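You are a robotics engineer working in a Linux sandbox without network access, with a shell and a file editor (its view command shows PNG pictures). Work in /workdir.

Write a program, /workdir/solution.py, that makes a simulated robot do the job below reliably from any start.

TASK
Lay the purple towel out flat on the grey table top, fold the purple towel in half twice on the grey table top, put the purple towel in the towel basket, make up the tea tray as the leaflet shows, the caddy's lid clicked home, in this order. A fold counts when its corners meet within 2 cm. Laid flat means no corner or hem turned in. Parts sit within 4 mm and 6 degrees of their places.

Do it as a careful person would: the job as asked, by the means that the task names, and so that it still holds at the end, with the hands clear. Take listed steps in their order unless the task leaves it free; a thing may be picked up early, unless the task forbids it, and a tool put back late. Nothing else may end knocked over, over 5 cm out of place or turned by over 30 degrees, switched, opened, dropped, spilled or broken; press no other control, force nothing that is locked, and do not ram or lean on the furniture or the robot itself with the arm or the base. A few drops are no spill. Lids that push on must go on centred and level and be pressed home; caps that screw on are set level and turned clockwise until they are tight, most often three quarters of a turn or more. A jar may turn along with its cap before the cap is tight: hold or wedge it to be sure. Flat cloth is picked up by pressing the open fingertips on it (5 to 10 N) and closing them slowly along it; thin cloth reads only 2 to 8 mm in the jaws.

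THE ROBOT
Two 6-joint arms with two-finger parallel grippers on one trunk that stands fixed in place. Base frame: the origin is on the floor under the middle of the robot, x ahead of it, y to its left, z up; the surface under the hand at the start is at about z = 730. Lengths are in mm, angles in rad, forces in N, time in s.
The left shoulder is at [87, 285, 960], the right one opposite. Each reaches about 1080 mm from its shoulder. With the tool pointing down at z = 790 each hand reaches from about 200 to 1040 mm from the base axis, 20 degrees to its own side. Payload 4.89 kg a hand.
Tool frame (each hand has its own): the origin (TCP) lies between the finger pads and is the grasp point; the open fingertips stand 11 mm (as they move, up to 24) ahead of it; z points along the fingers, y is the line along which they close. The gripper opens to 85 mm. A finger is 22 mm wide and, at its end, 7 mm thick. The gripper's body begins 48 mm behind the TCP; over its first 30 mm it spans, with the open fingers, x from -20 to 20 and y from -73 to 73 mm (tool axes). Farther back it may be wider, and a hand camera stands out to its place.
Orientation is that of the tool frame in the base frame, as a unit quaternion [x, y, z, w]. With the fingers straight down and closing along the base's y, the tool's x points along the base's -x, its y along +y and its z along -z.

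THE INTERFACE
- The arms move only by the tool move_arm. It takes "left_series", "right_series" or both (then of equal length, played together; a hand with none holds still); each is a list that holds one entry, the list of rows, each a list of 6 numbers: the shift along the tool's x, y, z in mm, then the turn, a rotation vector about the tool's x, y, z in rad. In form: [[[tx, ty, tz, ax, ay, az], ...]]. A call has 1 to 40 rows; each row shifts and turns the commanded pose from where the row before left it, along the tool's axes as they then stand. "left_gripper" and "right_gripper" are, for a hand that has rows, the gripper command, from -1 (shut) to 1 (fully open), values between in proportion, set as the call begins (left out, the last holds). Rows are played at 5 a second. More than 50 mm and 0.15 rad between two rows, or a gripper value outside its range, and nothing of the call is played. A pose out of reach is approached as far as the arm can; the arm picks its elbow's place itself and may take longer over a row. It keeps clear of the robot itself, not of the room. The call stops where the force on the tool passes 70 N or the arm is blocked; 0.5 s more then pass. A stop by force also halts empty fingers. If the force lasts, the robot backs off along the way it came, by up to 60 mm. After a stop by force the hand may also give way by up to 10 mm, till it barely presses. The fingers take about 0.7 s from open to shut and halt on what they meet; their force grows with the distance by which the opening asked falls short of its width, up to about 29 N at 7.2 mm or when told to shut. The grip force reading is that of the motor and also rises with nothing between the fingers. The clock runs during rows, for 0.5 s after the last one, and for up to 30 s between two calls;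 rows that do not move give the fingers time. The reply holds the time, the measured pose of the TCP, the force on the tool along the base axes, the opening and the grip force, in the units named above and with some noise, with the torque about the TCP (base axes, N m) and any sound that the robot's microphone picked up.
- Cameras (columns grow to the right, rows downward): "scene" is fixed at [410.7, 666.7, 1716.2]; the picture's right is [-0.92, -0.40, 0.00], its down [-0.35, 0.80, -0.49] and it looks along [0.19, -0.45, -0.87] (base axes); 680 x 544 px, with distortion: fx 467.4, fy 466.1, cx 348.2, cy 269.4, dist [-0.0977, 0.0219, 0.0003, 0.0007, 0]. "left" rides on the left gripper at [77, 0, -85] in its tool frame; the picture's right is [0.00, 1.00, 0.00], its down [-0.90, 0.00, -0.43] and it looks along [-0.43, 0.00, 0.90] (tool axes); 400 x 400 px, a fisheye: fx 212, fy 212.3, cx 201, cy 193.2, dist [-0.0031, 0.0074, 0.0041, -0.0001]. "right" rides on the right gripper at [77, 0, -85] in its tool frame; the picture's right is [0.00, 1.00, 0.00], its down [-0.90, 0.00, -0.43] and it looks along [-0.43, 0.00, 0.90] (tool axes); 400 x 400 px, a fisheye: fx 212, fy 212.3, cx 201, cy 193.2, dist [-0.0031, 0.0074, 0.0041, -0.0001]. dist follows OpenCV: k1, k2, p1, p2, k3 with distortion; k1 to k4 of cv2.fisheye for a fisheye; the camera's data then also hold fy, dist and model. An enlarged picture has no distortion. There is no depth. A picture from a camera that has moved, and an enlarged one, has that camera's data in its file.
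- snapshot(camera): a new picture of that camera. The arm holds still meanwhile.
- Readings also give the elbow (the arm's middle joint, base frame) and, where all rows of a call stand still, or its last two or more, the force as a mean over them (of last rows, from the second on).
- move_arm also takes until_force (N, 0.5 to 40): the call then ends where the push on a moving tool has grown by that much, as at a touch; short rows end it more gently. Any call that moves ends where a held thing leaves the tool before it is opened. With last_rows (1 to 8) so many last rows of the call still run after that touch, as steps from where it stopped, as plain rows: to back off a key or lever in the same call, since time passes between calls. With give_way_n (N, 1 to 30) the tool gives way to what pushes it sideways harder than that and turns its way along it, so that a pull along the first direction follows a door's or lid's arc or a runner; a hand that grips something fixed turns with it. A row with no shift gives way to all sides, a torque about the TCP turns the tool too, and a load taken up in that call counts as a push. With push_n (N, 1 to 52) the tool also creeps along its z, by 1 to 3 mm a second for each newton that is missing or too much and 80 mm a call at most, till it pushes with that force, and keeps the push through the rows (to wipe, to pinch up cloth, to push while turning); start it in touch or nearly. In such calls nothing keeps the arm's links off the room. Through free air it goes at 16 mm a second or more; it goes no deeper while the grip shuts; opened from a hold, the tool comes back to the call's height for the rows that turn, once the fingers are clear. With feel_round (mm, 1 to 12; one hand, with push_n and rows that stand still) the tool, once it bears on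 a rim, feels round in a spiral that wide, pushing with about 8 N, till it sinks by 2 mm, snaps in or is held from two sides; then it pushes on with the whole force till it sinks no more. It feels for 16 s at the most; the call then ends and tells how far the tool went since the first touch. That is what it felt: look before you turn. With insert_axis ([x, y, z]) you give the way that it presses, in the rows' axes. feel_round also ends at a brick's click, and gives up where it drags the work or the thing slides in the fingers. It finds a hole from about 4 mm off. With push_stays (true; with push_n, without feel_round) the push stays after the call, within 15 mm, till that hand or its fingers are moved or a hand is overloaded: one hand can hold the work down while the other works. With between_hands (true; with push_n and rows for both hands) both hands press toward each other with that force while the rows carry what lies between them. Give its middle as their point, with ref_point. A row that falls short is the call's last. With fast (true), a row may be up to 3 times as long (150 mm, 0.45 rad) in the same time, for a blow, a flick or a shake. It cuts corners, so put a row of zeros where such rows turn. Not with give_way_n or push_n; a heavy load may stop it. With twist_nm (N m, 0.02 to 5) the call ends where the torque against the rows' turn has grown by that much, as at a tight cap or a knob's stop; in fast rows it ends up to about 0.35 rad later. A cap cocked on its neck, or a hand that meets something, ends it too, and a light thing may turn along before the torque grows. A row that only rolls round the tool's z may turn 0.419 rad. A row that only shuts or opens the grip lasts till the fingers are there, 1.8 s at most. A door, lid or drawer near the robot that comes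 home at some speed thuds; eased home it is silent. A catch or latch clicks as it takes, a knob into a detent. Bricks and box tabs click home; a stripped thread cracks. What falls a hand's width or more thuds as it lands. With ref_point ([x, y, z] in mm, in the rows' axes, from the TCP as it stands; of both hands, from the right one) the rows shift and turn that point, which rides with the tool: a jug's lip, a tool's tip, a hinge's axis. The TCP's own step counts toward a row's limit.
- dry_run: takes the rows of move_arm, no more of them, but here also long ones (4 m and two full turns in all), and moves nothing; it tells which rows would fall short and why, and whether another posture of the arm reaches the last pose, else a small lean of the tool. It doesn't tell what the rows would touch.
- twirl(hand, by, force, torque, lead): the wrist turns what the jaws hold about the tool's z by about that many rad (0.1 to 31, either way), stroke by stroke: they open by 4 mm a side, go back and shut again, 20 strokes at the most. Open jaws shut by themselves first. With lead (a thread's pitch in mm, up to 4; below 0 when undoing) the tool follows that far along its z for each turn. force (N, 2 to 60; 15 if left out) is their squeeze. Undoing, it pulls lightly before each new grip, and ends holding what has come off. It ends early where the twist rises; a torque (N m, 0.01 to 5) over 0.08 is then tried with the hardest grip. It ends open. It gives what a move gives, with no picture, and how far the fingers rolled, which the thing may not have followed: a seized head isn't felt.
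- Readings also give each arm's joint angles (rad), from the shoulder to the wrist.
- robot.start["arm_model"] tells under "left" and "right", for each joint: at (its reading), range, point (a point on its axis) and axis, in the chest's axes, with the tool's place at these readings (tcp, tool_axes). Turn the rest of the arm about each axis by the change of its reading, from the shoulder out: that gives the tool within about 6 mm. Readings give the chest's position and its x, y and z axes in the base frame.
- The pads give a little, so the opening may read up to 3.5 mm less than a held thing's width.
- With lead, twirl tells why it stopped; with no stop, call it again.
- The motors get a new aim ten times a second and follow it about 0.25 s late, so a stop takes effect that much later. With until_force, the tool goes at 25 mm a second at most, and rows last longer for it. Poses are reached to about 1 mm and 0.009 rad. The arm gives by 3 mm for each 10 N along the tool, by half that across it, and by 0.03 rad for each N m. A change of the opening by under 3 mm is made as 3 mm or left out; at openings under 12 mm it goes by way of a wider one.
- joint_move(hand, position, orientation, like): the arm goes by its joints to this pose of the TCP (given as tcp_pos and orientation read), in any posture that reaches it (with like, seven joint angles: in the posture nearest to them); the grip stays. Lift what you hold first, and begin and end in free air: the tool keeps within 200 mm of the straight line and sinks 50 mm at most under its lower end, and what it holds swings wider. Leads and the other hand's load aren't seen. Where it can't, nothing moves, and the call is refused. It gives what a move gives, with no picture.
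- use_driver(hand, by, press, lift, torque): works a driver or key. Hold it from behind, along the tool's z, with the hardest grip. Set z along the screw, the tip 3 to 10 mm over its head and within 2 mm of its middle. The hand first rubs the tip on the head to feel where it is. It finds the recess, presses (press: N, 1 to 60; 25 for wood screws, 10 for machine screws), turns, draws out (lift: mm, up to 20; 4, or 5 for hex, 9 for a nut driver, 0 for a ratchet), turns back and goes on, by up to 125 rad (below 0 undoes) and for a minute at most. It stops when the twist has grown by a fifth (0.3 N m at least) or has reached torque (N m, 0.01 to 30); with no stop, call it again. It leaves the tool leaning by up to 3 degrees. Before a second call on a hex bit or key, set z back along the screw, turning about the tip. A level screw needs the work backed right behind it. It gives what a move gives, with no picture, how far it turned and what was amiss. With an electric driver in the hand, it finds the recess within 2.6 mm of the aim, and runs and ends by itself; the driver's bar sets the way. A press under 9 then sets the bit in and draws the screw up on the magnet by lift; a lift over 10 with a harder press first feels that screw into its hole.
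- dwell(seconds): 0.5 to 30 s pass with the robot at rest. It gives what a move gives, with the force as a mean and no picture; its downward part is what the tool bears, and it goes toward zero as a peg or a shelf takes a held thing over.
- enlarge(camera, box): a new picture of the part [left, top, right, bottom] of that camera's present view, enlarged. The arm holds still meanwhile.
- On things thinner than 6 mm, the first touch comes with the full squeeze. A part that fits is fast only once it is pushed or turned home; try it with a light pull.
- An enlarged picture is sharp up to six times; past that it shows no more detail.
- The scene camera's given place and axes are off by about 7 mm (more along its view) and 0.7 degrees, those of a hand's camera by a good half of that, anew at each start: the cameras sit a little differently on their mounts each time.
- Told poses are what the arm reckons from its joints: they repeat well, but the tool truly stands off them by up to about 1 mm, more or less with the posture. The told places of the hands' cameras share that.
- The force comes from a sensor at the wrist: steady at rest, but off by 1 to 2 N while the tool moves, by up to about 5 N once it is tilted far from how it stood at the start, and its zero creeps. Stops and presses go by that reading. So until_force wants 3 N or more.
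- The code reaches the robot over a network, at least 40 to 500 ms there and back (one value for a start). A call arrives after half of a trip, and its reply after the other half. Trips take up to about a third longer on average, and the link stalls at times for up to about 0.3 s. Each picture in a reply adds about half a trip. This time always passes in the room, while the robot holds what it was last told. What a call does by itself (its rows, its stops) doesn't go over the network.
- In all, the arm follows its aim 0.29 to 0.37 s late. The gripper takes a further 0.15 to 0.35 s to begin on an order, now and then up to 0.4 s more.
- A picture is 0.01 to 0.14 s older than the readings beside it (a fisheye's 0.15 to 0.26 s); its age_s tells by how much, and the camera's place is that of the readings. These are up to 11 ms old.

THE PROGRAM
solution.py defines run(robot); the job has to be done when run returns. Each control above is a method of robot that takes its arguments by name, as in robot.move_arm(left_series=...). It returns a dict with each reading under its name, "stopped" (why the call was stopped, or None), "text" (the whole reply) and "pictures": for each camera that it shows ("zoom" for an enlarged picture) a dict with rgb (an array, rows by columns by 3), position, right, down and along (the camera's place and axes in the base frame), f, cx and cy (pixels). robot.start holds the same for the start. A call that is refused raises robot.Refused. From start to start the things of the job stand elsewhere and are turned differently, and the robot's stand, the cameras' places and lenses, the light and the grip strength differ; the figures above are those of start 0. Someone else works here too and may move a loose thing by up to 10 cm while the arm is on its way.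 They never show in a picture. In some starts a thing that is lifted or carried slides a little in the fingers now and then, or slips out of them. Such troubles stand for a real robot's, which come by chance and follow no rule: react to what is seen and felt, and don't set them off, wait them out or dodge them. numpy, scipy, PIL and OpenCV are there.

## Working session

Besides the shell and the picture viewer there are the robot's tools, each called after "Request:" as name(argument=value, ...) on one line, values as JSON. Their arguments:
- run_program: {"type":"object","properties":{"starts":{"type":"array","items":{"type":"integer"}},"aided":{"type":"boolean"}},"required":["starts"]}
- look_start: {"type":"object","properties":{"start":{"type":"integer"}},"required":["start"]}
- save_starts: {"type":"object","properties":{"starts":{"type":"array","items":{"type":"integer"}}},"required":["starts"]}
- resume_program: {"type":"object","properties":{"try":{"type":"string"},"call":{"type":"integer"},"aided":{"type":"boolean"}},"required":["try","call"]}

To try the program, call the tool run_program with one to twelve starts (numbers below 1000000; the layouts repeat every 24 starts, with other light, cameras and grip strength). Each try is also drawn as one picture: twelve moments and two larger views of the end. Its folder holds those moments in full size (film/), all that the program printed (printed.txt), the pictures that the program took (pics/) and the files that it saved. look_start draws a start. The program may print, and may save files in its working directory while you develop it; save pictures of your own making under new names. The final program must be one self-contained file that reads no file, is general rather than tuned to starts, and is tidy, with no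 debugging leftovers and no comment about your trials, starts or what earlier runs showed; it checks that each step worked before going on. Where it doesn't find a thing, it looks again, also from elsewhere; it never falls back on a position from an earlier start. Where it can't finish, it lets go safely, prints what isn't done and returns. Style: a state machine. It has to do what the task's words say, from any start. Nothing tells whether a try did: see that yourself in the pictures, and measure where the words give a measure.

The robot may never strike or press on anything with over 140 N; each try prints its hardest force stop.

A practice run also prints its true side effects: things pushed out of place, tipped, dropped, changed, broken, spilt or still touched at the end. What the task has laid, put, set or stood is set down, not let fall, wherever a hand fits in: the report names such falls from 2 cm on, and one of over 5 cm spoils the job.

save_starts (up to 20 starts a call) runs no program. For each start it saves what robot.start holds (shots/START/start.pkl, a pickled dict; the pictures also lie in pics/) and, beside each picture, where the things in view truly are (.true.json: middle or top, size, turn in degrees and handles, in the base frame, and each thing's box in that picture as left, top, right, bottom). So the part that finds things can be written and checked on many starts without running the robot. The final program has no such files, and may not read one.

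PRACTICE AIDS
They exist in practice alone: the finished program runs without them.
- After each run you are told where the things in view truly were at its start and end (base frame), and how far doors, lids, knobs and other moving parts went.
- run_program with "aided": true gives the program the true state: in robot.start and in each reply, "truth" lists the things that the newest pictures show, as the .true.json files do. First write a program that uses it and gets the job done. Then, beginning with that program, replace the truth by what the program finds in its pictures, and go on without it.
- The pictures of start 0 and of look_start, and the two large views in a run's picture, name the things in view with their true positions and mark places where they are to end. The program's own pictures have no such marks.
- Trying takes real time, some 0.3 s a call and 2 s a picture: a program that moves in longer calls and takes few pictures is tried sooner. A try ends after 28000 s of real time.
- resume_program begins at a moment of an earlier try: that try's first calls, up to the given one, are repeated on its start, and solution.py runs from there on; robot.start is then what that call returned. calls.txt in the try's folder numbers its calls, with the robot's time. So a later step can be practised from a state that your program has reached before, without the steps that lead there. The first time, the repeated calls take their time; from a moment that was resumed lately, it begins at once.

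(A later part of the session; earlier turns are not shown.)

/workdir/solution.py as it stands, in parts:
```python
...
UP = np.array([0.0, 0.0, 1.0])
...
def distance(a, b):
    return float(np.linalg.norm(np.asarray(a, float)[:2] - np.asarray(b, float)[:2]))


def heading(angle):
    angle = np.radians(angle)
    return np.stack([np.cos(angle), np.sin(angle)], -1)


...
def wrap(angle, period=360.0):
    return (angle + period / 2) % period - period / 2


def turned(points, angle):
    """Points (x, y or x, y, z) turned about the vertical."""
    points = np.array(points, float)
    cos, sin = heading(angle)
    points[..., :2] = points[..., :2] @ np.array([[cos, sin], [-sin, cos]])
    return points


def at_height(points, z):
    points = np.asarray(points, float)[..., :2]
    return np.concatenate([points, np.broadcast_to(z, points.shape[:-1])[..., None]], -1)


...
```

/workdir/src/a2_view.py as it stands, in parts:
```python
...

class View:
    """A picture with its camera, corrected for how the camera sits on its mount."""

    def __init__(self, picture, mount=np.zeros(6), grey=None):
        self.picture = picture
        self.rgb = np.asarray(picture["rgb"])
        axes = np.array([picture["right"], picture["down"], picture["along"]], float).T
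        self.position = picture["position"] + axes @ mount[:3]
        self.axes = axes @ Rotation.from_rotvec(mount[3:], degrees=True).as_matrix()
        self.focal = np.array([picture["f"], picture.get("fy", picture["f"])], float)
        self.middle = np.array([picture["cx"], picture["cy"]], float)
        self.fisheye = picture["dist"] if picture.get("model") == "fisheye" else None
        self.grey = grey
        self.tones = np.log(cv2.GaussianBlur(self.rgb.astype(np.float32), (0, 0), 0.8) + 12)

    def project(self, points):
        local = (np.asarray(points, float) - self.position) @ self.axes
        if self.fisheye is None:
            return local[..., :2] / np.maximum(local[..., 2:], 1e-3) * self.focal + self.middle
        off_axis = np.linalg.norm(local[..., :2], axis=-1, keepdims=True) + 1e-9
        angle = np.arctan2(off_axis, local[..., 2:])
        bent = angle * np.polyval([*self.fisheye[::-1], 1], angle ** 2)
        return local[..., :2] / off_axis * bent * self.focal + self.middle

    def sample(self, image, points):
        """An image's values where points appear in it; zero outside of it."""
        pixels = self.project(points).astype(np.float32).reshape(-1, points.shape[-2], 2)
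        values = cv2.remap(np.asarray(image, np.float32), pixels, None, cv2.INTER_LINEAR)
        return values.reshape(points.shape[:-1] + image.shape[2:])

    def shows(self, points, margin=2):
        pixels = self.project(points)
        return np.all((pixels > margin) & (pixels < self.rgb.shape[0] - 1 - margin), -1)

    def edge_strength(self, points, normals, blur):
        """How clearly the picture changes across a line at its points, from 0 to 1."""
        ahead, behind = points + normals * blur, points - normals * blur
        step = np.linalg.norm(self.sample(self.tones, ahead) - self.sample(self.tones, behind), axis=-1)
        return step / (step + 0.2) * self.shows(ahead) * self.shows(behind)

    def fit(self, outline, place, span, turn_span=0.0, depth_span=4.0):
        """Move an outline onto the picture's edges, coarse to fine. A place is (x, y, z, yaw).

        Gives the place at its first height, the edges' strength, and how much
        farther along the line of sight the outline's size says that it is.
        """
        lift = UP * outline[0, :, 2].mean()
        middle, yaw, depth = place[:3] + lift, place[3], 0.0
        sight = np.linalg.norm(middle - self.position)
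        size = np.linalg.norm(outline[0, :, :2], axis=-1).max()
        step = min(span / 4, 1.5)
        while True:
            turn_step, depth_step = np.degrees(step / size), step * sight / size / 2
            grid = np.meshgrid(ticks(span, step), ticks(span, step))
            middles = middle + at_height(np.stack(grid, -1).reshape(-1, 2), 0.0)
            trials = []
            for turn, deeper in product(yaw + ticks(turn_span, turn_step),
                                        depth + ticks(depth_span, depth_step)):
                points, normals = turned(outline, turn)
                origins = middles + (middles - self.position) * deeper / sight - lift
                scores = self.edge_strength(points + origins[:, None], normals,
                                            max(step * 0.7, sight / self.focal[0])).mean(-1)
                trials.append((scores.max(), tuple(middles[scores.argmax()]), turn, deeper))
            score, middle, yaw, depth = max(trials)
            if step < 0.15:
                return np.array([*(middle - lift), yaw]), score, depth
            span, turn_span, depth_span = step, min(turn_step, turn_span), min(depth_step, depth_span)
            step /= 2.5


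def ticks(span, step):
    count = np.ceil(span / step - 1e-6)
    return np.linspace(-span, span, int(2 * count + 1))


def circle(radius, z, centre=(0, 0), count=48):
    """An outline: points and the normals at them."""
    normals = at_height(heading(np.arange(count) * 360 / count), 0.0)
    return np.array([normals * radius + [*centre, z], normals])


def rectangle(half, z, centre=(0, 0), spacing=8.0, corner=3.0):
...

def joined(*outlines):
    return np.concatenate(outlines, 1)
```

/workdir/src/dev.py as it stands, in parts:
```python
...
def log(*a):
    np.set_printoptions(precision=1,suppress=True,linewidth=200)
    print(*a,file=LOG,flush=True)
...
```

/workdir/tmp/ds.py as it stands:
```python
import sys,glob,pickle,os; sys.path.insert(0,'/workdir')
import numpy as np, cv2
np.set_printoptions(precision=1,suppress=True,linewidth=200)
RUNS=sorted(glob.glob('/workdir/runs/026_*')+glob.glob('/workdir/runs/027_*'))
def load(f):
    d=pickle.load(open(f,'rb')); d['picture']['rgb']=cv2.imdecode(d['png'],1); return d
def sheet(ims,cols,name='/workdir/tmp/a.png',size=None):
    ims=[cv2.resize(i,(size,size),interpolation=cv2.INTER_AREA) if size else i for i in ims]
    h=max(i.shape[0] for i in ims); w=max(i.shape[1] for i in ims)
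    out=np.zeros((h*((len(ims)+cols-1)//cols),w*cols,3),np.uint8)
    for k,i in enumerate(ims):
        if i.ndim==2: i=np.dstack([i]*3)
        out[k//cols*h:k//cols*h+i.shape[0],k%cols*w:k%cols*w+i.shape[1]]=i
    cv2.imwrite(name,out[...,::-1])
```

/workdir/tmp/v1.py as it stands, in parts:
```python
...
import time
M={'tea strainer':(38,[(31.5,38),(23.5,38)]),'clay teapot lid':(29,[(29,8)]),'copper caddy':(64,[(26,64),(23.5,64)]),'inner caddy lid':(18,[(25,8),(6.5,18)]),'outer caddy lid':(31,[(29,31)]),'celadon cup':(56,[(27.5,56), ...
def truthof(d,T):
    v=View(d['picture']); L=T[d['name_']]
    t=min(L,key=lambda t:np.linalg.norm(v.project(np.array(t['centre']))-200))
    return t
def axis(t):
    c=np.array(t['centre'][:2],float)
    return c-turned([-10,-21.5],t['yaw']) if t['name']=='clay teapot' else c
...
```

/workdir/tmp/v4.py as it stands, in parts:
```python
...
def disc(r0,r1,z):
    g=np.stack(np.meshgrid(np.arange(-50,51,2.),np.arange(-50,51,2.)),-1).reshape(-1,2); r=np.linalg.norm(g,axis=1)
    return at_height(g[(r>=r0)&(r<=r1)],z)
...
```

View /workdir/tmp/a.png

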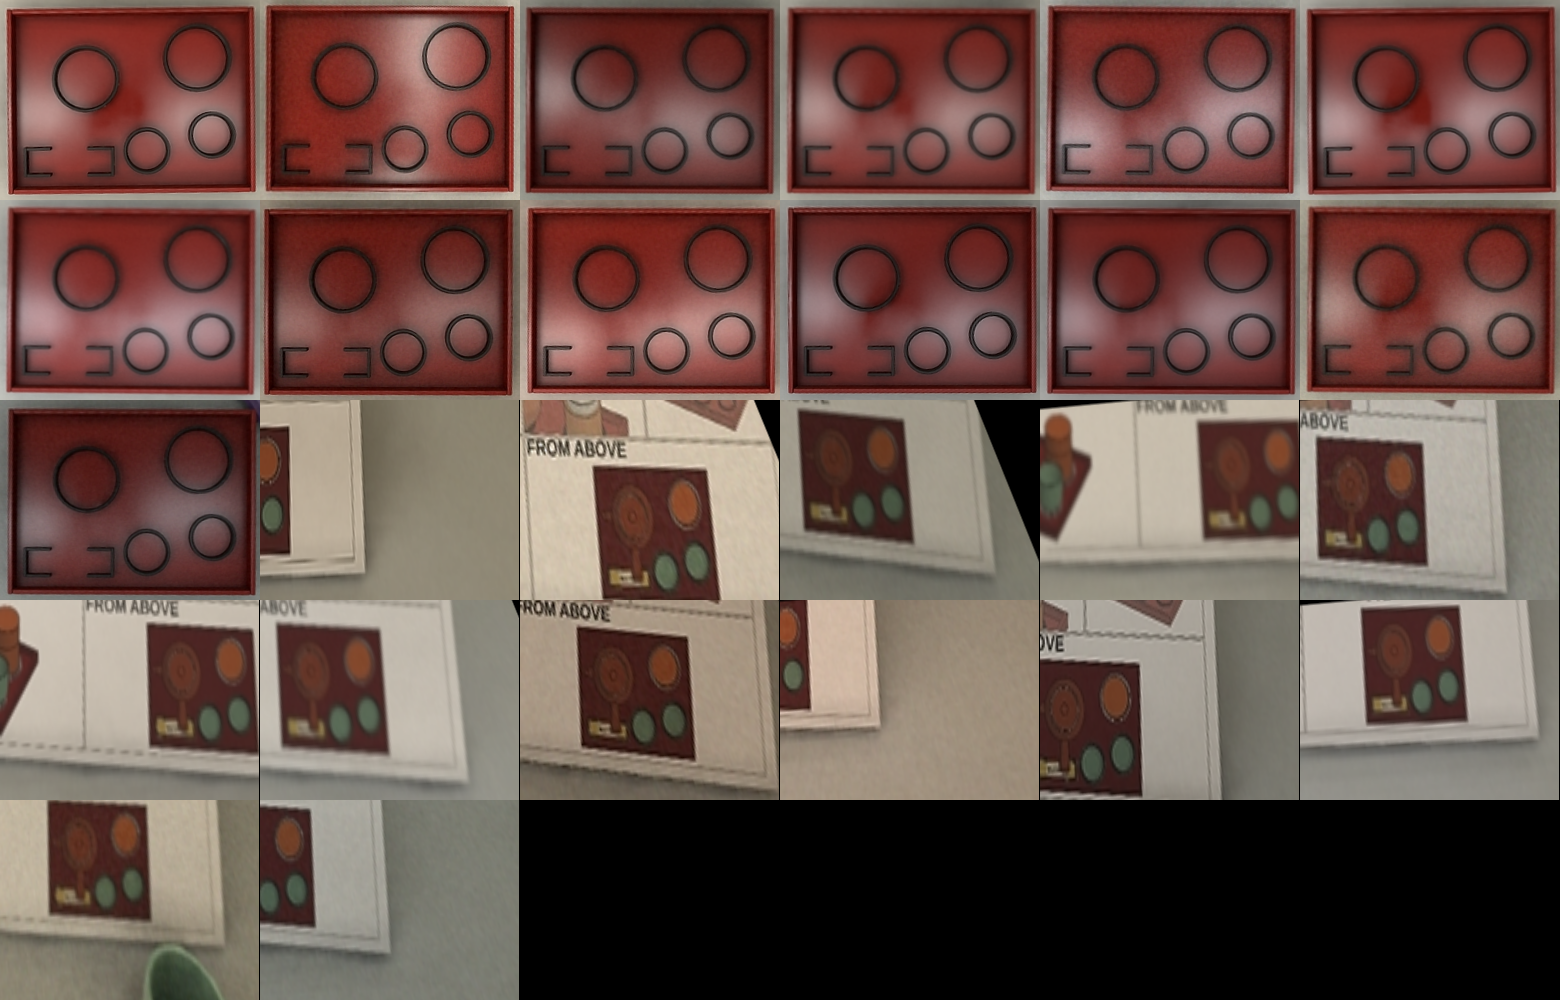

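```bash
cd /workdir; python3 - <<'E'
s=open('/workdir/src/a2_view.py').read()
s=s.replace('''class View:
    """A picture with its camera, corrected for how the camera sits on its mount."""

    def __init__(self, picture, mount=np.zeros(6), grey=None):''','''# Colours as a range of hue and a least saturation, both taken against the table's grey.
COLOURS = {"purple": (-100, -35, 0.15), "red": (-30, 15, 0.14), "clay": (5, 32, 0.18),
           "copper": (32, 60, 0.22), "warm": (10, 110, 0.16), "yellow": (55, 110, 0.16),
           "green": (120, 205, 0.11)}


class View:
    """A picture with its camera, corrected for how the camera sits on its mount."""

    def __init__(self, picture, mount=np.zeros(6), grey=None):''')
s=s.replace('''        self.grey = grey
        self.tones = np.log(cv2.GaussianBlur(self.rgb.astype(np.float32), (0, 0), 0.8) + 12)
''','''        self.tones = np.log(cv2.GaussianBlur(self.rgb.astype(np.float32), (0, 0), 0.8) + 12)
        self.grey = self._commonest_grey() if grey is None else grey
        self.masks = {}

    def _commonest_grey(self):
        tones = self.tones.reshape(-1, 3)
        tones = tones[tones[:, 1] > np.median(tones[:, 1]) - 0.3]
        tints = -np.diff(tones, axis=1)
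        tint = np.array([0.05, 0.09])
        for window in (0.22, 0.12, 0.06, 0.04):
            apart = np.linalg.norm(tints - tint, axis=1)
            near = apart <= max(window, apart.min())
            tint = np.median(tints[near], 0)
        return np.median(tones[near, 1]) + np.array([tint[0], 0, -tint[1]])

    def mask(self, colour):
        """Where the picture has one of COLOURS, is "plain" or "dark", or has "no ..." of these."""
        if colour not in self.masks:
            red, green, blue = np.moveaxis(self.tones - self.grey, -1, 0)
            saturation = np.hypot(red - green, green - blue)
            if colour.startswith("no "):
                found = self.mask(colour[3:]) == 0
            elif colour == "dark":
                found = green < -0.55
            elif colour == "plain":
                found = saturation < 0.17
            else:
                first, last, least = COLOURS[colour]
                hue = np.degrees(np.arctan2(green - blue, red - green))
                found = ((hue - first) % 360 < last - first) & (saturation > least)
            self.masks[colour] = found.astype(np.float32)
        return self.masks[colour]
''')
s=s.replace('''        pixels = self.project(points).astype(np.float32).reshape(-1, points.shape[-2], 2)
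        values = cv2.remap(np.asarray(image, np.float32), pixels, None, cv2.INTER_LINEAR)
        return values.reshape(points.shape[:-1] + image.shape[2:])
''','''        pixels = self.project(points).astype(np.float32).reshape(-1, points.shape[-2], 2)
        image = np.asarray(image, np.float32)
        values = [cv2.remap(image, pixels[first:first + 30000], None, cv2.INTER_LINEAR)
                  for first in range(0, len(pixels), 30000)]
        return np.concatenate(values).reshape(points.shape[:-1] + image.shape[2:])
''')
s=s.replace('''    def edge_strength(self''','''    def share(self, colour, points):
        """The share of points that have a colour; zero unless half of them are in view."""
        seen = self.shows(points).sum(-1)
        having = self.sample(self.mask(colour), points).sum(-1)
        return np.where(2 * seen >= points.shape[-2], having / np.maximum(seen, 1), 0)

    def edge_strength(self''')
s=s.replace('''def ticks(span''','''    def find(self, shape, centre, radius, count=1):
        """The best places of a shape round a point (x, y, z of its foot), with their scores."""
        grid = np.meshgrid(*[ticks(radius, shape.spacing)] * 2)
        spots = centre[:3] + at_height(np.stack(grid, -1).reshape(-1, 2), 0.0)
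        spots = spots[self.shows(spots + UP * shape.outline[0, :, 2].mean())]
        found = []
        for yaw in np.arange(0, shape.period or 1, shape.turn_step or 1):
            left, merit = spots, np.ones(len(spots))
            for colour, points, least in shape.patches:
                if len(left):
                    share = self.share(colour, turned(points, yaw) + left[:, None])
                    left, merit = left[share >= least], (merit * np.minimum(share / least, 1.25))[share >= least]
            if len(left):
                points, normals = turned(shape.outline, yaw)
                merit *= self.edge_strength(points + left[:, None], normals, shape.spacing * 0.6).mean(-1)
                found += [(value, *spot, yaw) for value, spot in zip(merit, left)]
        found = np.array(sorted(found, reverse=True)).reshape(-1, 5)[:, 1:]
        results = []
        while len(found) and len(results) < count + 2:
            place, score, _ = self.fit(shape.outline, found[0], shape.spacing * 1.2, shape.turn_step)
            results.append((place, score))
            found = found[(np.linalg.norm(found[:, :2] - found[0, :2], axis=1) > shape.spacing * 2.5)
                          | (np.abs(wrap(found[:, 3] - found[0, 3])) > 45)]
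        best = []
        for place, score in sorted(results, key=lambda result: -result[1]):
            if score > shape.least_score and all(distance(place, other) > 40 for other, _ in best):
                best.append((place, score))
        return best[:count]


def ticks(span''').replace('''            step /= 2.5


    def find''','''            step /= 2.5

    def find''')
s+='''def ring(inner, outer, z, count=24):
    """Points spread evenly over a level ring or disc."""
    order = np.arange(count)
    radii = np.sqrt(inner ** 2 + (outer ** 2 - inner ** 2) * (order + 0.5) / count)
    return at_height(heading(order * 137.5) * radii[:, None], z)


def line(start, end, count=8):
    return np.linspace(start, end, count, dtype=float)


@dataclass
class Shape:
    """How a thing looks from above: its edges, and patches of (colour, points, least share)."""

    outline: np.ndarray
    patches: list
    least_score: float = 0.3
    spacing: float = 4.0
    period: float = 0.0
    turn_step: float = 0.0


'''
open('/workdir/src/a2_view.py','w').write(s)
E
cat > src/a3_things.py <<'E'
# -------------------------------------------------------------------- things
# Each thing is described in its own frame: the origin is the middle of its foot.

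TRAY_HALF = np.array([120.0, 90.0])
TRAY_FLOOR = 8.0
BASKET_HALF = np.array([105.0, 105.0])
HANDLE = line((0, -56, 44), (0, -82, 55))
SPOUT = line((-50, 0, 45), (-60, 0, 55), 3)

SHAPES = {
    "teapot": Shape(joined(circle(27.8, 60), circle(31, 60, count=24)),
                    [("clay", ring(31, 39, 52), 0.55), ("dark", ring(0, 22, 60), 0.5)]),
    "strainer": Shape(joined(circle(23.6, 38), circle(31.2, 38)),
                      [("dark", ring(12, 22, 38), 0.15), ("plain", ring(0, 30, 38), 0.85),
                       ("no dark", ring(25.5, 29.5, 38), 0.6)]),
    "teapot lid": Shape(circle(29, 8),
                        [("clay", ring(0, 25, 10), 0.8), ("no clay", ring(34, 40, 8), 0.7)]),
    "caddy": Shape(joined(circle(22.2, 64.5), circle(24.8, 64.5, count=24)),
                   [("dark", ring(0, 18, 64), 0.8), ("no warm", ring(0, 18, 64), 0.6),
                    ("warm", circle(27.5, 50, count=24)[0], 0.12)]),
    "inner lid": Shape(joined(circle(25, 8), circle(6.3, 17.5, count=24)),
                       [("yellow", ring(0, 4, 16, 8), 0.6), ("plain", ring(12, 22, 8), 0.7)]),
    "outer lid": Shape(circle(28.7, 31),
                       [("warm", ring(0, 25, 31), 0.6), ("copper", ring(0, 26, 31), 0.2),
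                        ("no clay", ring(0, 25, 31), 0.6), ("no warm", ring(40, 46, 20), 0.5)]),
    "cup": Shape(joined(circle(24.8, 56), circle(27.5, 56, count=24)),
                 [("green", ring(17, 26, 56), 0.6), ("no warm", circle(27.5, 50, count=24)[0], 0.92)]),
    "sweet": Shape(rectangle((40, 10), 17, spacing=4),
                   [("yellow", line((-36, 0, 17), (-28, 0, 17), 3), 0.6),
                    ("yellow", line((28, 0, 17), (36, 0, 17), 3), 0.6),
                    ("no yellow", line((-16, 0, 17), (16, 0, 17)), 0.7),
                    ("no yellow", rectangle((54, 25), 10, spacing=20)[0], 0.7)],
                   period=180, turn_step=8),
    "tray": Shape(joined(rectangle(TRAY_HALF, 20, spacing=12),
                         *[circle(radius + edge, 10, centre, 20) for edge in (-1.5, 1.5)
                           for radius, centre in [(32.5, (-45, 22)), (32.5, (66, 42)),
                                                  (22.2, (15, -50)), (22.2, (80, -35))]]),
                  [("red", rectangle(TRAY_HALF - 8, 14, spacing=120, corner=25)[0], 0.55),
                   ("red", rectangle(TRAY_HALF - 6, 16, spacing=30)[0], 0.55),
                   ("no red", rectangle(TRAY_HALF + 12, 16, spacing=30)[0], 0.85)],
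                  least_score=0.2, spacing=8, period=360, turn_step=4),
    "basket": Shape(joined(rectangle(BASKET_HALF, 28, corner=20),
                           rectangle(BASKET_HALF - 4, 28, corner=20)),
                    [("warm", rectangle(BASKET_HALF - 12, 20, spacing=120, corner=15)[0], 0.85),
                     ("yellow", ring(0, 90, 4), 0.5),
                     ("no warm", rectangle(BASKET_HALF + 14, 20, spacing=30)[0], 0.7)],
                    least_score=0.15, spacing=8, period=90, turn_step=4.5),
}


def teapot_yaw(view, place):
    """The turn at which handle and spout lie on clay, or None."""
    yaws = np.arange(360.0)
    handle, spout = (view.share("clay", np.array([turned(points, yaw) for yaw in yaws]) + place[:3])
                     for points in (HANDLE, SPOUT))
    best = yaws[np.argmax(handle + 0.4 * spout)]
    weights = handle ** 2 * (np.abs(wrap(yaws - best)) < 25)
    if weights.max() < 0.4:
        return None
    return best + np.average(wrap(yaws - best), weights=weights)


def sweet_yaw(view, place):
    """The turn at which the label's first and densest character lies toward -x."""
    across = np.linspace(-5, 5, 9)
    patch = np.concatenate([line((-20, y, 17), (-12, y, 17)) for y in across])
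    light = [view.sample(view.tones, turned(patch, yaw) + place[:3]).mean()
             for yaw in (place[3], place[3] + 180)]
    return place[3] + 180 * int(np.argmin(light))


def spot(view, kind, centre, radius, count=1):
    """Where things of a kind stand round a point: a list of (place, score)."""
    found = []
    for place, score in view.find(SHAPES[kind], centre, radius, count):
        yaw = {"teapot": teapot_yaw, "sweet": sweet_yaw}.get(kind, lambda *_: place[3])(view, place)
        if yaw is not None:
            found.append((np.array([*place[:3], wrap(yaw)]), score))
    return found


E
cat > mk.sh <<'E'
#!/bin/bash
# dev build: core modules + dev + experiment
cd /workdir; cat $(ls src/[a-z]*_*.py | LC_ALL=C sort -t_ -k1,1) src/dev.py "$@" > solution.py; python3 -c "import solution"
E
./mk.sh exp/data1.py; cat > tmp/v6.py <<'E'
from ds import *
from solution import *
from v1 import axis
import time
MO=pickle.load(open('mounts.pkl','rb'))
N={'teapot':'clay teapot','strainer':'tea strainer','teapot lid':'clay teapot lid','caddy':'copper caddy','inner lid':'inner caddy lid','outer lid':'outer caddy lid','cup':'celadon cup','sweet':'wrapped sweet','tray':'lacquer tea tray','basket':'towel basket'}
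def one(r):
    T=pickle.load(open(r+'/truth.pkl','rb')); tab=T['grey table top'][0]['top']; out=[]; grey={}; tm={k:0 for k in N}; G=[]
    for i in range(10):
        d=load(r+f'/survey{i}.pkl'); s=d['side']; v=View(d['picture'],np.zeros(6),grey.get(s)); grey[s]=v.grey; G.append(v._commonest_grey()-v.grey)
        for k in KINDS:
            t0=time.time()
            for p,sc in spot(v,k,np.array([*d['target'],730.]),260,2 if k=='cup' else 1):
                if p[0]<tab[0]-370 or abs(p[1]-tab[1])>670: continue
                j=min(range(len(T[N[k]])),key=lambda j:distance(axis(T[N[k]][j]),p)); t=T[N[k]][j]
                out.append((r[-2:],i,k,j,distance(axis(t),p),wrap(p[3]-t['yaw'],SHAPES[k].period if k=='basket' else 360),sc,p))
            tm[k]+=time.time()-t0
    return out,tm,G
KINDS=sys.argv[1:] or list(N)
if __name__=='__main__':
  from multiprocessing import Pool
  R=Pool(2).map(one,RUNS); A=[a for o,_,_ in R for a in o]
  print({k:round(v,1) for k,v in R[0][1].items()}); G=np.concatenate([g for _,_,g in R]); print('grey spread',np.abs(np.diff(G,axis=1)).max(0).round(2).tolist(),G[:,1].min().round(2),G[:,1].max().round(2))
  for k in KINDS:
    good=[a for a in A if a[2]==k and a[4]<15]; bad=[a for a in A if a[2]==k and a[4]>=15]
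    best={}
    for a in good:
        if a[6]>best.get((a[0],a[3]),[0]*7)[6]: best[a[0],a[3]]=a
    miss=[(r[-2:],j) for r in RUNS for j in range(1+(k=='cup')) if (r[-2:],j) not in best]
    print(k,len(good),'best scores min %.2f'%min(a[6] for a in best.values()),'err max %.1f'%max(a[4] for a in best.values()),'MISS',miss,'yaw',np.round([a[5] for a in best.values()]) if k in('teapot','sweet','tray','basket') else '','BAD',[(a[0],a[1],round(float(a[6]),2),a[7][:2].astype(int).tolist()) for a in sorted(bad,key=lambda a:-a[6])[:5]],len(bad))
E
cd tmp; time OMP_NUM_THREADS=1 python3 v6.py
```

```text
{'teapot': 0.7, 'strainer': 1.5, 'teapot lid': 0.5, 'caddy': 1.0, 'inner lid': 0.5, 'outer lid': 1.0, 'cup': 0.7, 'sweet': 2.4, 'tray': 11.8, 'basket': 10.7}
grey spread [0.07, 0.13] -0.29 0.13
teapot 18 best scores min 0.70 err max 8.8 MISS [] yaw [ 1.  1. -0.  1.  0.  1.  0. -1. -0. -1. -0.  0. -1.] BAD [('32', 0, 0.72, [729, 363]), ('25', 0, 0.7, [676, 371]), ('32', 3, 0.69, [721, 416]), ('25', 3, 0.64, [675, 334]), ('31', 0, 0.55, [671, 370])] 17
strainer 27 best scores min 0.65 err max 7.3 MISS [] yaw  BAD [('36', 7, 0.77, [555, -233]), ('25', 7, 0.76, [607, -205]), ('28', 7, 0.75, [616, -162]), ('30', 7, 0.74, [551, -239]), ('24', 7, 0.71, [559, -97])] 47
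teapot lid 23 best scores min 0.58 err max 7.1 MISS [] yaw  BAD [('36', 5, 0.66, [1096, 167]), ('29', 5, 0.65, [1077, 155]), ('27', 3, 0.64, [709, 281]), ('35', 5, 0.64, [1096, 186]), ('32', 3, 0.57, [780, 478])] 12
caddy 21 best scores min 0.83 err max 10.0 MISS [] yaw  BAD [('26', 2, 0.67, [823, 342]), ('34', 2, 0.64, [1059, 98]), ('27', 2, 0.63, [1053, 70]), ('28', 2, 0.63, [1051, 142]), ('36', 2, 0.62, [1026, 141])] 41
inner lid 28 best scores min 0.67 err max 10.9 MISS [] yaw  BAD [('31', 7, 0.57, [706, -447]), ('31', 8, 0.5, [716, -386]), ('27', 6, 0.47, [921, -112]), ('31', 5, 0.47, [1064, -179]), ('33', 5, 0.46, [902, -41])] 35
outer lid 22 best scores min 0.69 err max 11.5 MISS [] yaw  BAD [('32', 4, 0.57, [648, -134]), ('25', 4, 0.57, [610, -198]), ('28', 4, 0.56, [626, -157]), ('31', 7, 0.55, [685, -412]), ('24', 5, 0.55, [1081, 199])] 41
cup 43 best scores min 0.68 err max 9.7 MISS [] yaw  BAD [('26', 4, 0.47, [554, -178]), ('30', 6, 0.45, [823, -90]), ('31', 2, 0.42, [802, 123]), ('31', 3, 0.31, [778, 124]), ('24', 4, 0.3, [610, 249])] 5
sweet 31 best scores min 0.73 err max 10.6 MISS [] yaw [ -0.  -0.  -0.   1.   0.   0.  -0.   0.  -0.  -0.  -0.   0. 180.] BAD [('24', 7, 0.43, [588, -74]), ('28', 4, 0.36, [677, -174])] 2
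tray 27 best scores min 0.64 err max 7.9 MISS [] yaw [ 1.  0.  0.  0. -0.  0. -0. -0. -0.  0. -0. -1. -0.] BAD [('31', 0, 0.28, [640, 350]), ('28', 5, 0.23, [1140, 25]), ('29', 5, 0.23, [1148, -81]), ('32', 1, 0.23, [821, 426]), ('36', 5, 0.22, [1117, 27])] 5
basket 32 best scores min 0.40 err max 12.6 MISS [] yaw [ 1. -0.  1. -0.  0. -0.  0.  0.  0. -0. -1. -1.  0.] BAD [('26', 8, 0.52, [708, -457]), ('36', 8, 0.21, [704, -384])] 2
real	3m31.137s
user	6m30.623s
sys	0m4.557s
```

```bash
cd /workdir; python3 - <<'E'
s=open('/workdir/src/a2_view.py').read()
s=s.replace('''            if step < 0.15:
                return np.array([*(middle - lift), yaw]), score, depth
''','''            if step < 0.2:
                break
''').replace('''            step /= 2.5
''','''            step /= 2.5
        points, normals = turned(outline, yaw)
        points = points + middle + (middle - self.position) * depth / sight - lift
        clutter = self.edge_strength(points, turned(normals, 90), sight / self.focal[0]).mean()
        return np.array([*(middle - lift), yaw]), score - clutter, depth
''').replace("step = min(span / 4, 1.5)","step = min(span / 4, 1.2 + size / 100)").replace("Gives the place at its first height, the edges' strength, and how much","Gives the place at its first height, how clear the edges are, and how much")
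open('/workdir/src/a2_view.py','w').write(s)
s=open('/workdir/src/a3_things.py').read()
s=s.replace('''("no dark", ring(25.5, 29.5, 38), 0.6)]),''','''("no dark", ring(25.5, 29.5, 38), 0.6), ("no green", ring(0, 22, 38), 0.7)]),''')
s=s.replace("least_score=0.2, spacing=8","least_score=0.1, spacing=8").replace("least_score=0.15, spacing=8","least_score=0.1, spacing=8")
open('/workdir/src/a3_things.py','w').write(s)
E
sed -i 's/least_score: float = 0.3/least_score: float = 0.1/' src/a2_view.py
./mk.sh exp/data1.py; cd tmp; sed -i "s/'err max %.1f'%max(a\[4\] for a in best.values())/'any min %.2f'%min(a[6] for a in good)/" v6.py; OMP_NUM_THREADS=1 python3 v6.py
cat > v7.py <<'E'
from ds import *
from solution import *
from v1 import axis,truthof
from v6 import N
MO=pickle.load(open('mounts.pkl','rb')); K={v:k for k,v in N.items()}
def one(r):
    T=pickle.load(open(r+'/truth.pkl','rb')); out=[]; grey={}
    for i in (0,7): d=load(r+f'/survey{i}.pkl'); grey[d['side']]=View(d['picture']).grey
    for f in sorted(glob.glob(r+'/close*.pkl')):
        d=load(f); s=d['side']; k=K[d['name_']]
        if (r,s) not in MO or (s=='right' and r[-2:] in('24','32','34','36')): continue
        v=View(d['picture'],MO[r,s],grey[s]); t=truthof(d,T)
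        L=spot(v,k,np.array([*axis(t)+[3,-2],730]),25)
        out.append((k,r[-2:],[*(L[0][0][:2]-axis(t)),wrap(L[0][0][3]-t['yaw'],90 if k=='basket' else 360),L[0][1]*10] if L else None))
    return out
if __name__=='__main__':
  from multiprocessing import Pool
  A=[a for o in Pool(2).map(one,RUNS) for a in o]
  for k in N:
    e=np.array([a[2] for a in A if a[0]==k and a[2]]); print(k,len(e),'mean',e.mean(0),'max',np.abs(e).max(0),'minscore',e[:,3].min().round(1),'miss',[a[1] for a in A if a[0]==k and not a[2]])
E
OMP_NUM_THREADS=1 python3 v7.py
```

```text
{'teapot': 0.5, 'strainer': 1.3, 'teapot lid': 0.5, 'caddy': 0.8, 'inner lid': 0.4, 'outer lid': 0.8, 'cup': 0.5, 'sweet': 1.9, 'tray': 7.3, 'basket': 4.4}
grey spread [0.07, 0.13] -0.29 0.13
teapot 18 best scores min 0.50 any min 0.33 MISS [] yaw [ 1.  1. -0.  1.  0.  0.  0. -1. -0. -1. -0.  0. -1.] BAD [('32', 3, 0.48, [722, 416]), ('32', 0, 0.47, [721, 458]), ('25', 3, 0.43, [675, 334]), ('25', 0, 0.42, [676, 371]), ('31', 0, 0.29, [671, 370])] 10
strainer 28 best scores min 0.47 any min 0.17 MISS [] yaw  BAD [('24', 7, 0.44, [560, -96]), ('34', 7, 0.37, [596, -42]), ('28', 5, 0.29, [717, -148]), ('24', 4, 0.28, [535, -190]), ('28', 4, 0.25, [700, -156])] 27
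teapot lid 25 best scores min 0.49 any min 0.29 MISS [] yaw  BAD [('27', 3, 0.53, [709, 281]), ('29', 5, 0.2, [1077, 155]), ('35', 5, 0.17, [1096, 187]), ('26', 0, 0.17, [814, 357]), ('27', 5, 0.16, [1122, -146])] 12
caddy 21 best scores min 0.55 any min 0.19 MISS [] yaw  BAD [('26', 2, 0.4, [823, 342]), ('31', 3, 0.37, [681, 238]), ('29', 1, 0.34, [838, 650]), ('24', 1, 0.29, [832, 539]), ('34', 1, 0.25, [858, 507])] 36
inner lid 29 best scores min 0.47 any min 0.28 MISS [] yaw  BAD [('32', 4, 0.26, [588, -234]), ('30', 5, 0.22, [1105, 5]), ('26', 5, 0.17, [1122, -76]), ('24', 2, 0.14, [1078, 256]), ('25', 5, 0.13, [1140, -104])] 11
outer lid 24 best scores min 0.50 any min 0.26 MISS [] yaw  BAD [('30', 4, 0.34, [551, -212]), ('36', 4, 0.32, [556, -222]), ('36', 7, 0.3, [590, -505]), ('27', 3, 0.3, [583, 63]), ('29', 3, 0.27, [532, 137])] 41
cup 46 best scores min 0.48 any min 0.26 MISS [] yaw  BAD [('31', 3, 0.14, [778, 124]), ('24', 4, 0.12, [610, 249])] 2
sweet 31 best scores min 0.58 any min 0.14 MISS [] yaw [ -0.  -1.  -0.   0.   0.   0.  -0.   0.   0.  -0.  -0.   0. 180.] BAD [] 0
tray 27 best scores min 0.46 any min 0.20 MISS [] yaw [ 1. -0. -0.  0. -0.  0. -0. -0. -0.  0. -0. -1. -0.] BAD [] 0
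basket 31 best scores min 0.32 any min 0.25 MISS [] yaw [ 0. -0.  1. -0.  0. -1.  0.  0.  0. -0. -1. -0.  0.] BAD [('26', 8, 0.43, [708, -457])] 1
teapot 12 mean [ 0.  -0.5 -0.1  5.8] max [1.2 1.4 0.6 6.1] minscore 5.3 miss []
strainer 12 mean [-0.1 -0.4 13.9  4.2] max [  1.5   1.1 176.    5.2] minscore 3.0 miss []
teapot lid 13 mean [ 0.1 -0.6 28.3  5.1] max [  1.4   1.4 175.    5.5] minscore 4.6 miss []
caddy 9 mean [-0.4  0.1  5.8  5.4] max [  1.8   0.9 177.    5.9] minscore 5.1 miss []
inner lid 8 mean [ -0.    0.1 -64.2   4.8] max [  0.8   1.2 173.    5.9] minscore 3.6 miss []
outer lid 8 mean [-0.2  0.1 54.   5.8] max [  0.8   1.3 175.    6.2] minscore 5.5 miss []
cup 21 mean [ -0.   -0.4 -12.1   4.9] max [  1.4   1.6 175.    5.1] minscore 4.6 miss []
sweet 9 mean [-0.1 -0.1  0.1  5.2] max [1.  1.6 0.4 5.6] minscore 4.6 miss []
tray 12 mean [-0.2 -2.8 -0.1  5.3] max [1.8 3.6 0.6 5.6] minscore 4.9 miss []
basket 8 mean [-0.2 -0.4  0.   5.3] max [1.6 1.7 0.6 5.5] minscore 5.0 miss []
```

```bash
cd /workdir/tmp; cat > v8.py <<'E'
from ds import *
from solution import *
MO=pickle.load(open('mounts.pkl','rb'))
R=[]; ims=[]
for r in RUNS:
    T=pickle.load(open(r+'/truth.pkl','rb'))
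    for f in sorted(glob.glob(r+'/close*.pkl')):
        d=load(f)
        if d['name_']=='lacquer tea tray' and (r,d['side']) in MO:
            t=T[d['name_']][0]; v=View(d['picture'],MO[r,d['side']])
            p,s,dep=v.fit(SHAPES['tray'].outline,np.array([*t['centre'][:2],730,t['yaw']]),6,2)
            w,_,dw=v.fit(joined(rectangle(TRAY_HALF,20),rectangle(TRAY_HALF-4,20)),p,5,1,6)
            row=[*turned(p[:2]-t['centre'][:2],-p[3]),*turned(w[:2]-p[:2],-p[3]),dep,dw]
            for rad,c in [(32.5,(-45,22)),(32.5,(66,42)),(22.2,(15,-50)),(22.2,(80,-35))]:
                q,_,_=v.fit(joined(circle(rad-1.5,10),circle(rad+1.5,10)),np.array([*p[:2]+turned(c,p[3]),730,0]),3)
                row+=list(turned(q[:2]-p[:2],-p[3]))
            R.append(row)
            g=np.stack(np.meshgrid(np.arange(-130,130,.25),np.arange(100,-100,-.25)),-1)
            ims.append(v.sample(v.rgb,at_height(turned(g,p[3])+p[:2],740)))
print(np.mean(R,0)); print(np.std(R,0))
im=np.mean(ims,0).astype(np.uint8)
for u in range(-120,121,10): cv2.line(im,((u+130)*4,395),((u+130)*4,405),(255,255,0))
for u in range(-90,91,10): cv2.line(im,(515,(100-u)*4),(525,(100-u)*4),(255,255,0))
a=np.mean(ims,0)[...,0]
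def prof(x,o,s): 
    g=np.diff(x); return [(round(o+s*(i+.5)/4,1),int(g[i]*4)) for i in range(1,len(g)-1) if abs(g[i])>2 and abs(g[i])>=abs(g[i-1]) and abs(g[i])>abs(g[i+1])]
print('v=-60',prof(a[630:650].mean(0),-130,1)); print('u=-92',prof(a[:,140:170].mean(1),100,-1)); print('v=22',prof(a[305:320].mean(0),-130,1))
sheet([im],1)
E
python3 v8.py
```

```text
[  2.6  -0.2  -2.   -0.    3.5   2.2 -47.2  21.9  64.1  41.1  14.  -50.3  78.2 -35.2]
[0.9 0.8 0.3 0.2 0.8 0.5 1.4 0.9 1.4 1.  0.5 1.  0.8 1. ]
v=-60 [(-127.6, 8), (-126.1, -25), (-124.4, 9), (-121.6, -42), (-116.6, 12), (-110.4, -9), (-107.6, -26), (-104.9, 34), (-102.4, 10), (-23.1, -20), (-19.1, 22), (-8.4, -17), (-6.9, -13), (-6.4, -14), (-3.4, 20), (-2.9, 20), (-2.4, 18), (29.1, -22), (32.6, 12), (33.1, 12), (34.6, 21), (112.4, -8), (116.9, 33), (119.9, -15), (121.9, 13)]
u=-92 [(92.9, -19), (90.6, 14), (88.1, -27), (-45.1, -45), (-46.6, 20), (-49.1, 35), (-70.9, -38), (-72.9, 18), (-75.6, 17), (-84.6, -15), (-88.4, 43), (-90.4, -10), (-92.6, 29)]
v=22 [(-125.9, -19), (-121.6, -35), (-116.4, 12), (-112.9, 9), (-81.1, -23), (-78.6, -17), (-75.6, 31), (-18.1, -21), (-13.6, 14), (35.9, -14), (36.6, -16), (43.4, 17), (85.6, -17), (86.4, -14), (89.4, 8), (90.4, 8), (91.4, 11), (92.6, 13), (117.4, 30), (119.9, -14), (122.1, 12)]
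```

View /workdir/tmp/a.png

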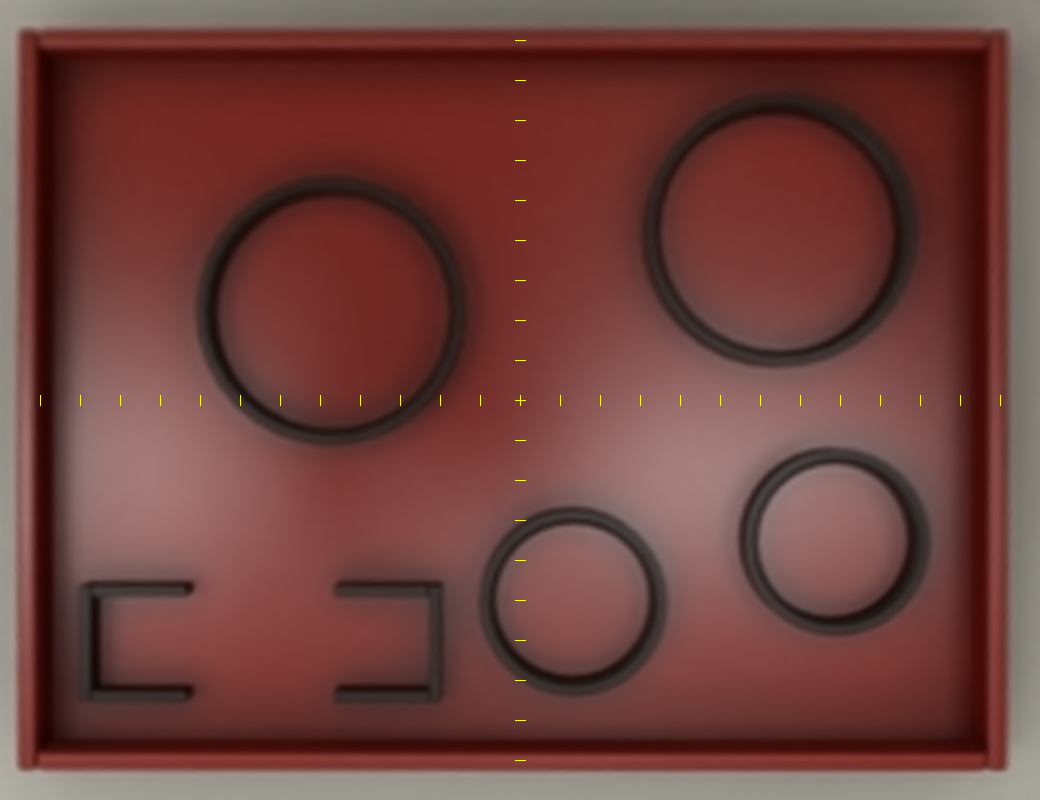

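```bash
cd /workdir; python3 - <<'E'
s=open('/workdir/src/a2_view.py').read()
s=s.replace('''    def edge_strength(self, points, normals, blur):
        """How clearly the picture changes across a line at its points, from 0 to 1."""
        ahead, behind = points + normals * blur, points - normals * blur
        step = np.linalg.norm(self.sample(self.tones, ahead) - self.sample(self.tones, behind), axis=-1)
        return step / (step + 0.2) * self.shows(ahead) * self.shows(behind)
''','''    def edge_strength(self, points, normals, blur, signed=False):
        """How clearly the picture changes (if signed: brightens) along the normals, up to 1."""
        ahead, behind = points + normals * blur, points - normals * blur
        step = self.sample(self.tones, ahead) - self.sample(self.tones, behind)
        step = step.mean(-1) if signed else np.linalg.norm(step, axis=-1)
        return step / (np.abs(step) + 0.2) * self.shows(ahead) * self.shows(behind)
''')
s=s.replace("def fit(self, outline, place,","def fit(self, shape, place,").replace("Move an outline onto","Move a shape's outline onto")
s=s.replace("        lift = UP * outline[0, :, 2].mean()\n","        outline = shape.outline\n        lift = UP * outline[0, :, 2].mean()\n")
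s=s.replace('''                scores = self.edge_strength(points + origins[:, None], normals,
                                            max(step * 0.7, sight / self.focal[0])).mean(-1)''','''                scores = self.edge_strength(points + origins[:, None], normals,
                                            max(step * 0.7, pixel), shape.signed).mean(-1)''')
s=s.replace("        size = np.linalg.norm(outline","        pixel = sight / self.focal[0]\n        size = np.linalg.norm(outline")
s=s.replace("turned(normals, 90), sight / self.focal[0]).mean()","turned(normals, 90), pixel, shape.signed).mean()")
s=s.replace("normals, shape.spacing * 0.6).mean(-1)","normals,\n                                            shape.spacing * 0.6, shape.signed).mean(-1)")
s=s.replace("self.fit(shape.outline, found[0]","self.fit(shape, found[0]")
s=s.replace("    least_score: float = 0.1\n","    signed: bool = False\n    least_score: float = 0.25\n")
s=s.replace('''def joined(''','''def dark_ring(inner, outer, z, centre):
    inside = circle(inner, z, centre, 24)
    return joined(np.array([inside[0], -inside[1]]), circle(outer, z, centre, 24))


def joined(''')
open('/workdir/src/a2_view.py','w').write(s)
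s=open('/workdir/src/a3_things.py').read()
a=s.index('    "tray": Shape('); b=s.index('                  [("red", rectangle(TRAY_HALF - 8')
s=s[:a]+'''    "tray": Shape(joined(rectangle(TRAY_HALF, 20, spacing=12),
                         dark_ring(29.2, 33.6, 10, TEAPOT_SEAT), dark_ring(29.8, 34.2, 10, CADDY_SEAT),
                         *[dark_ring(19.2, 23.5, 10, seat) for seat in CUP_SEATS]),
'''+s[b:]
s=s.replace("least_score=0.1, spacing=8, period=360","signed=True, least_score=0.2, spacing=8, period=360").replace("least_score=0.1, spacing=8","least_score=0.15, spacing=8")
s=s.replace("HANDLE = ","TEAPOT_SEAT, CADDY_SEAT, SWEET_SEAT = (-45, 22), (66, 42), (-62, -60)\nCUP_SEATS = ((15, -50), (80, -35))\nHANDLE = ")
open('/workdir/src/a3_things.py','w').write(s)
E
./mk.sh exp/data1.py; cd tmp; OMP_NUM_THREADS=1 python3 v7.py | tail -2;  OMP_NUM_THREADS=1 python3 v6.py tray | tail -1; cat > v9.py <<'E'
from ds import *
from solution import *
MO=pickle.load(open('mounts.pkl','rb'))
ims=[]
for r in RUNS[:12]:
    T=pickle.load(open(r+'/truth.pkl','rb')); t=T['purple towel'][0]; c=np.array(t['centre'][:2])
    g=at_height(np.stack(np.meshgrid(np.arange(170,-170,-1.),np.arange(170,-170,-1.),indexing='ij'),-1)+c,736)
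    V=[(lambda d:View(d['picture'],MO.get((r,d['side']),np.zeros(6))))(load(r+f'/survey{i}.pkl')) for i in range(10)]
    v=max(V,key=lambda v:v.shows(g[40:-40,40:-40]).mean())
    im=v.sample(v.rgb,g).astype(np.uint8); m=(v.sample(v.mask('purple'),g)>.5).astype(np.uint8)
    cv2.drawContours(im,cv2.findContours(m,cv2.RETR_EXTERNAL,cv2.CHAIN_APPROX_NONE)[0],-1,(0,255,0),1)
    for k in t['own_corners']: cv2.circle(im,(int(170-k[1]+c[1]),int(170-k[0]+c[0])),4,(255,255,0),1)
    ims.append(im)
sheet(ims,4)
E
python3 v9.py
```

```text
tray 12 mean [-0.2 -1.  -0.2  6.3] max [1.5 1.7 0.7 6.7] minscore 6.0 miss []
basket 8 mean [-0.2 -0.4  0.   5.3] max [1.6 1.7 0.6 5.5] minscore 5.0 miss []
tray 24 best scores min 0.49 any min 0.24 MISS [] yaw [ 1.  0. -0.  0. -0.  0. -0. -0. -0.  0. -0. -1. -0.] BAD [] 0
```

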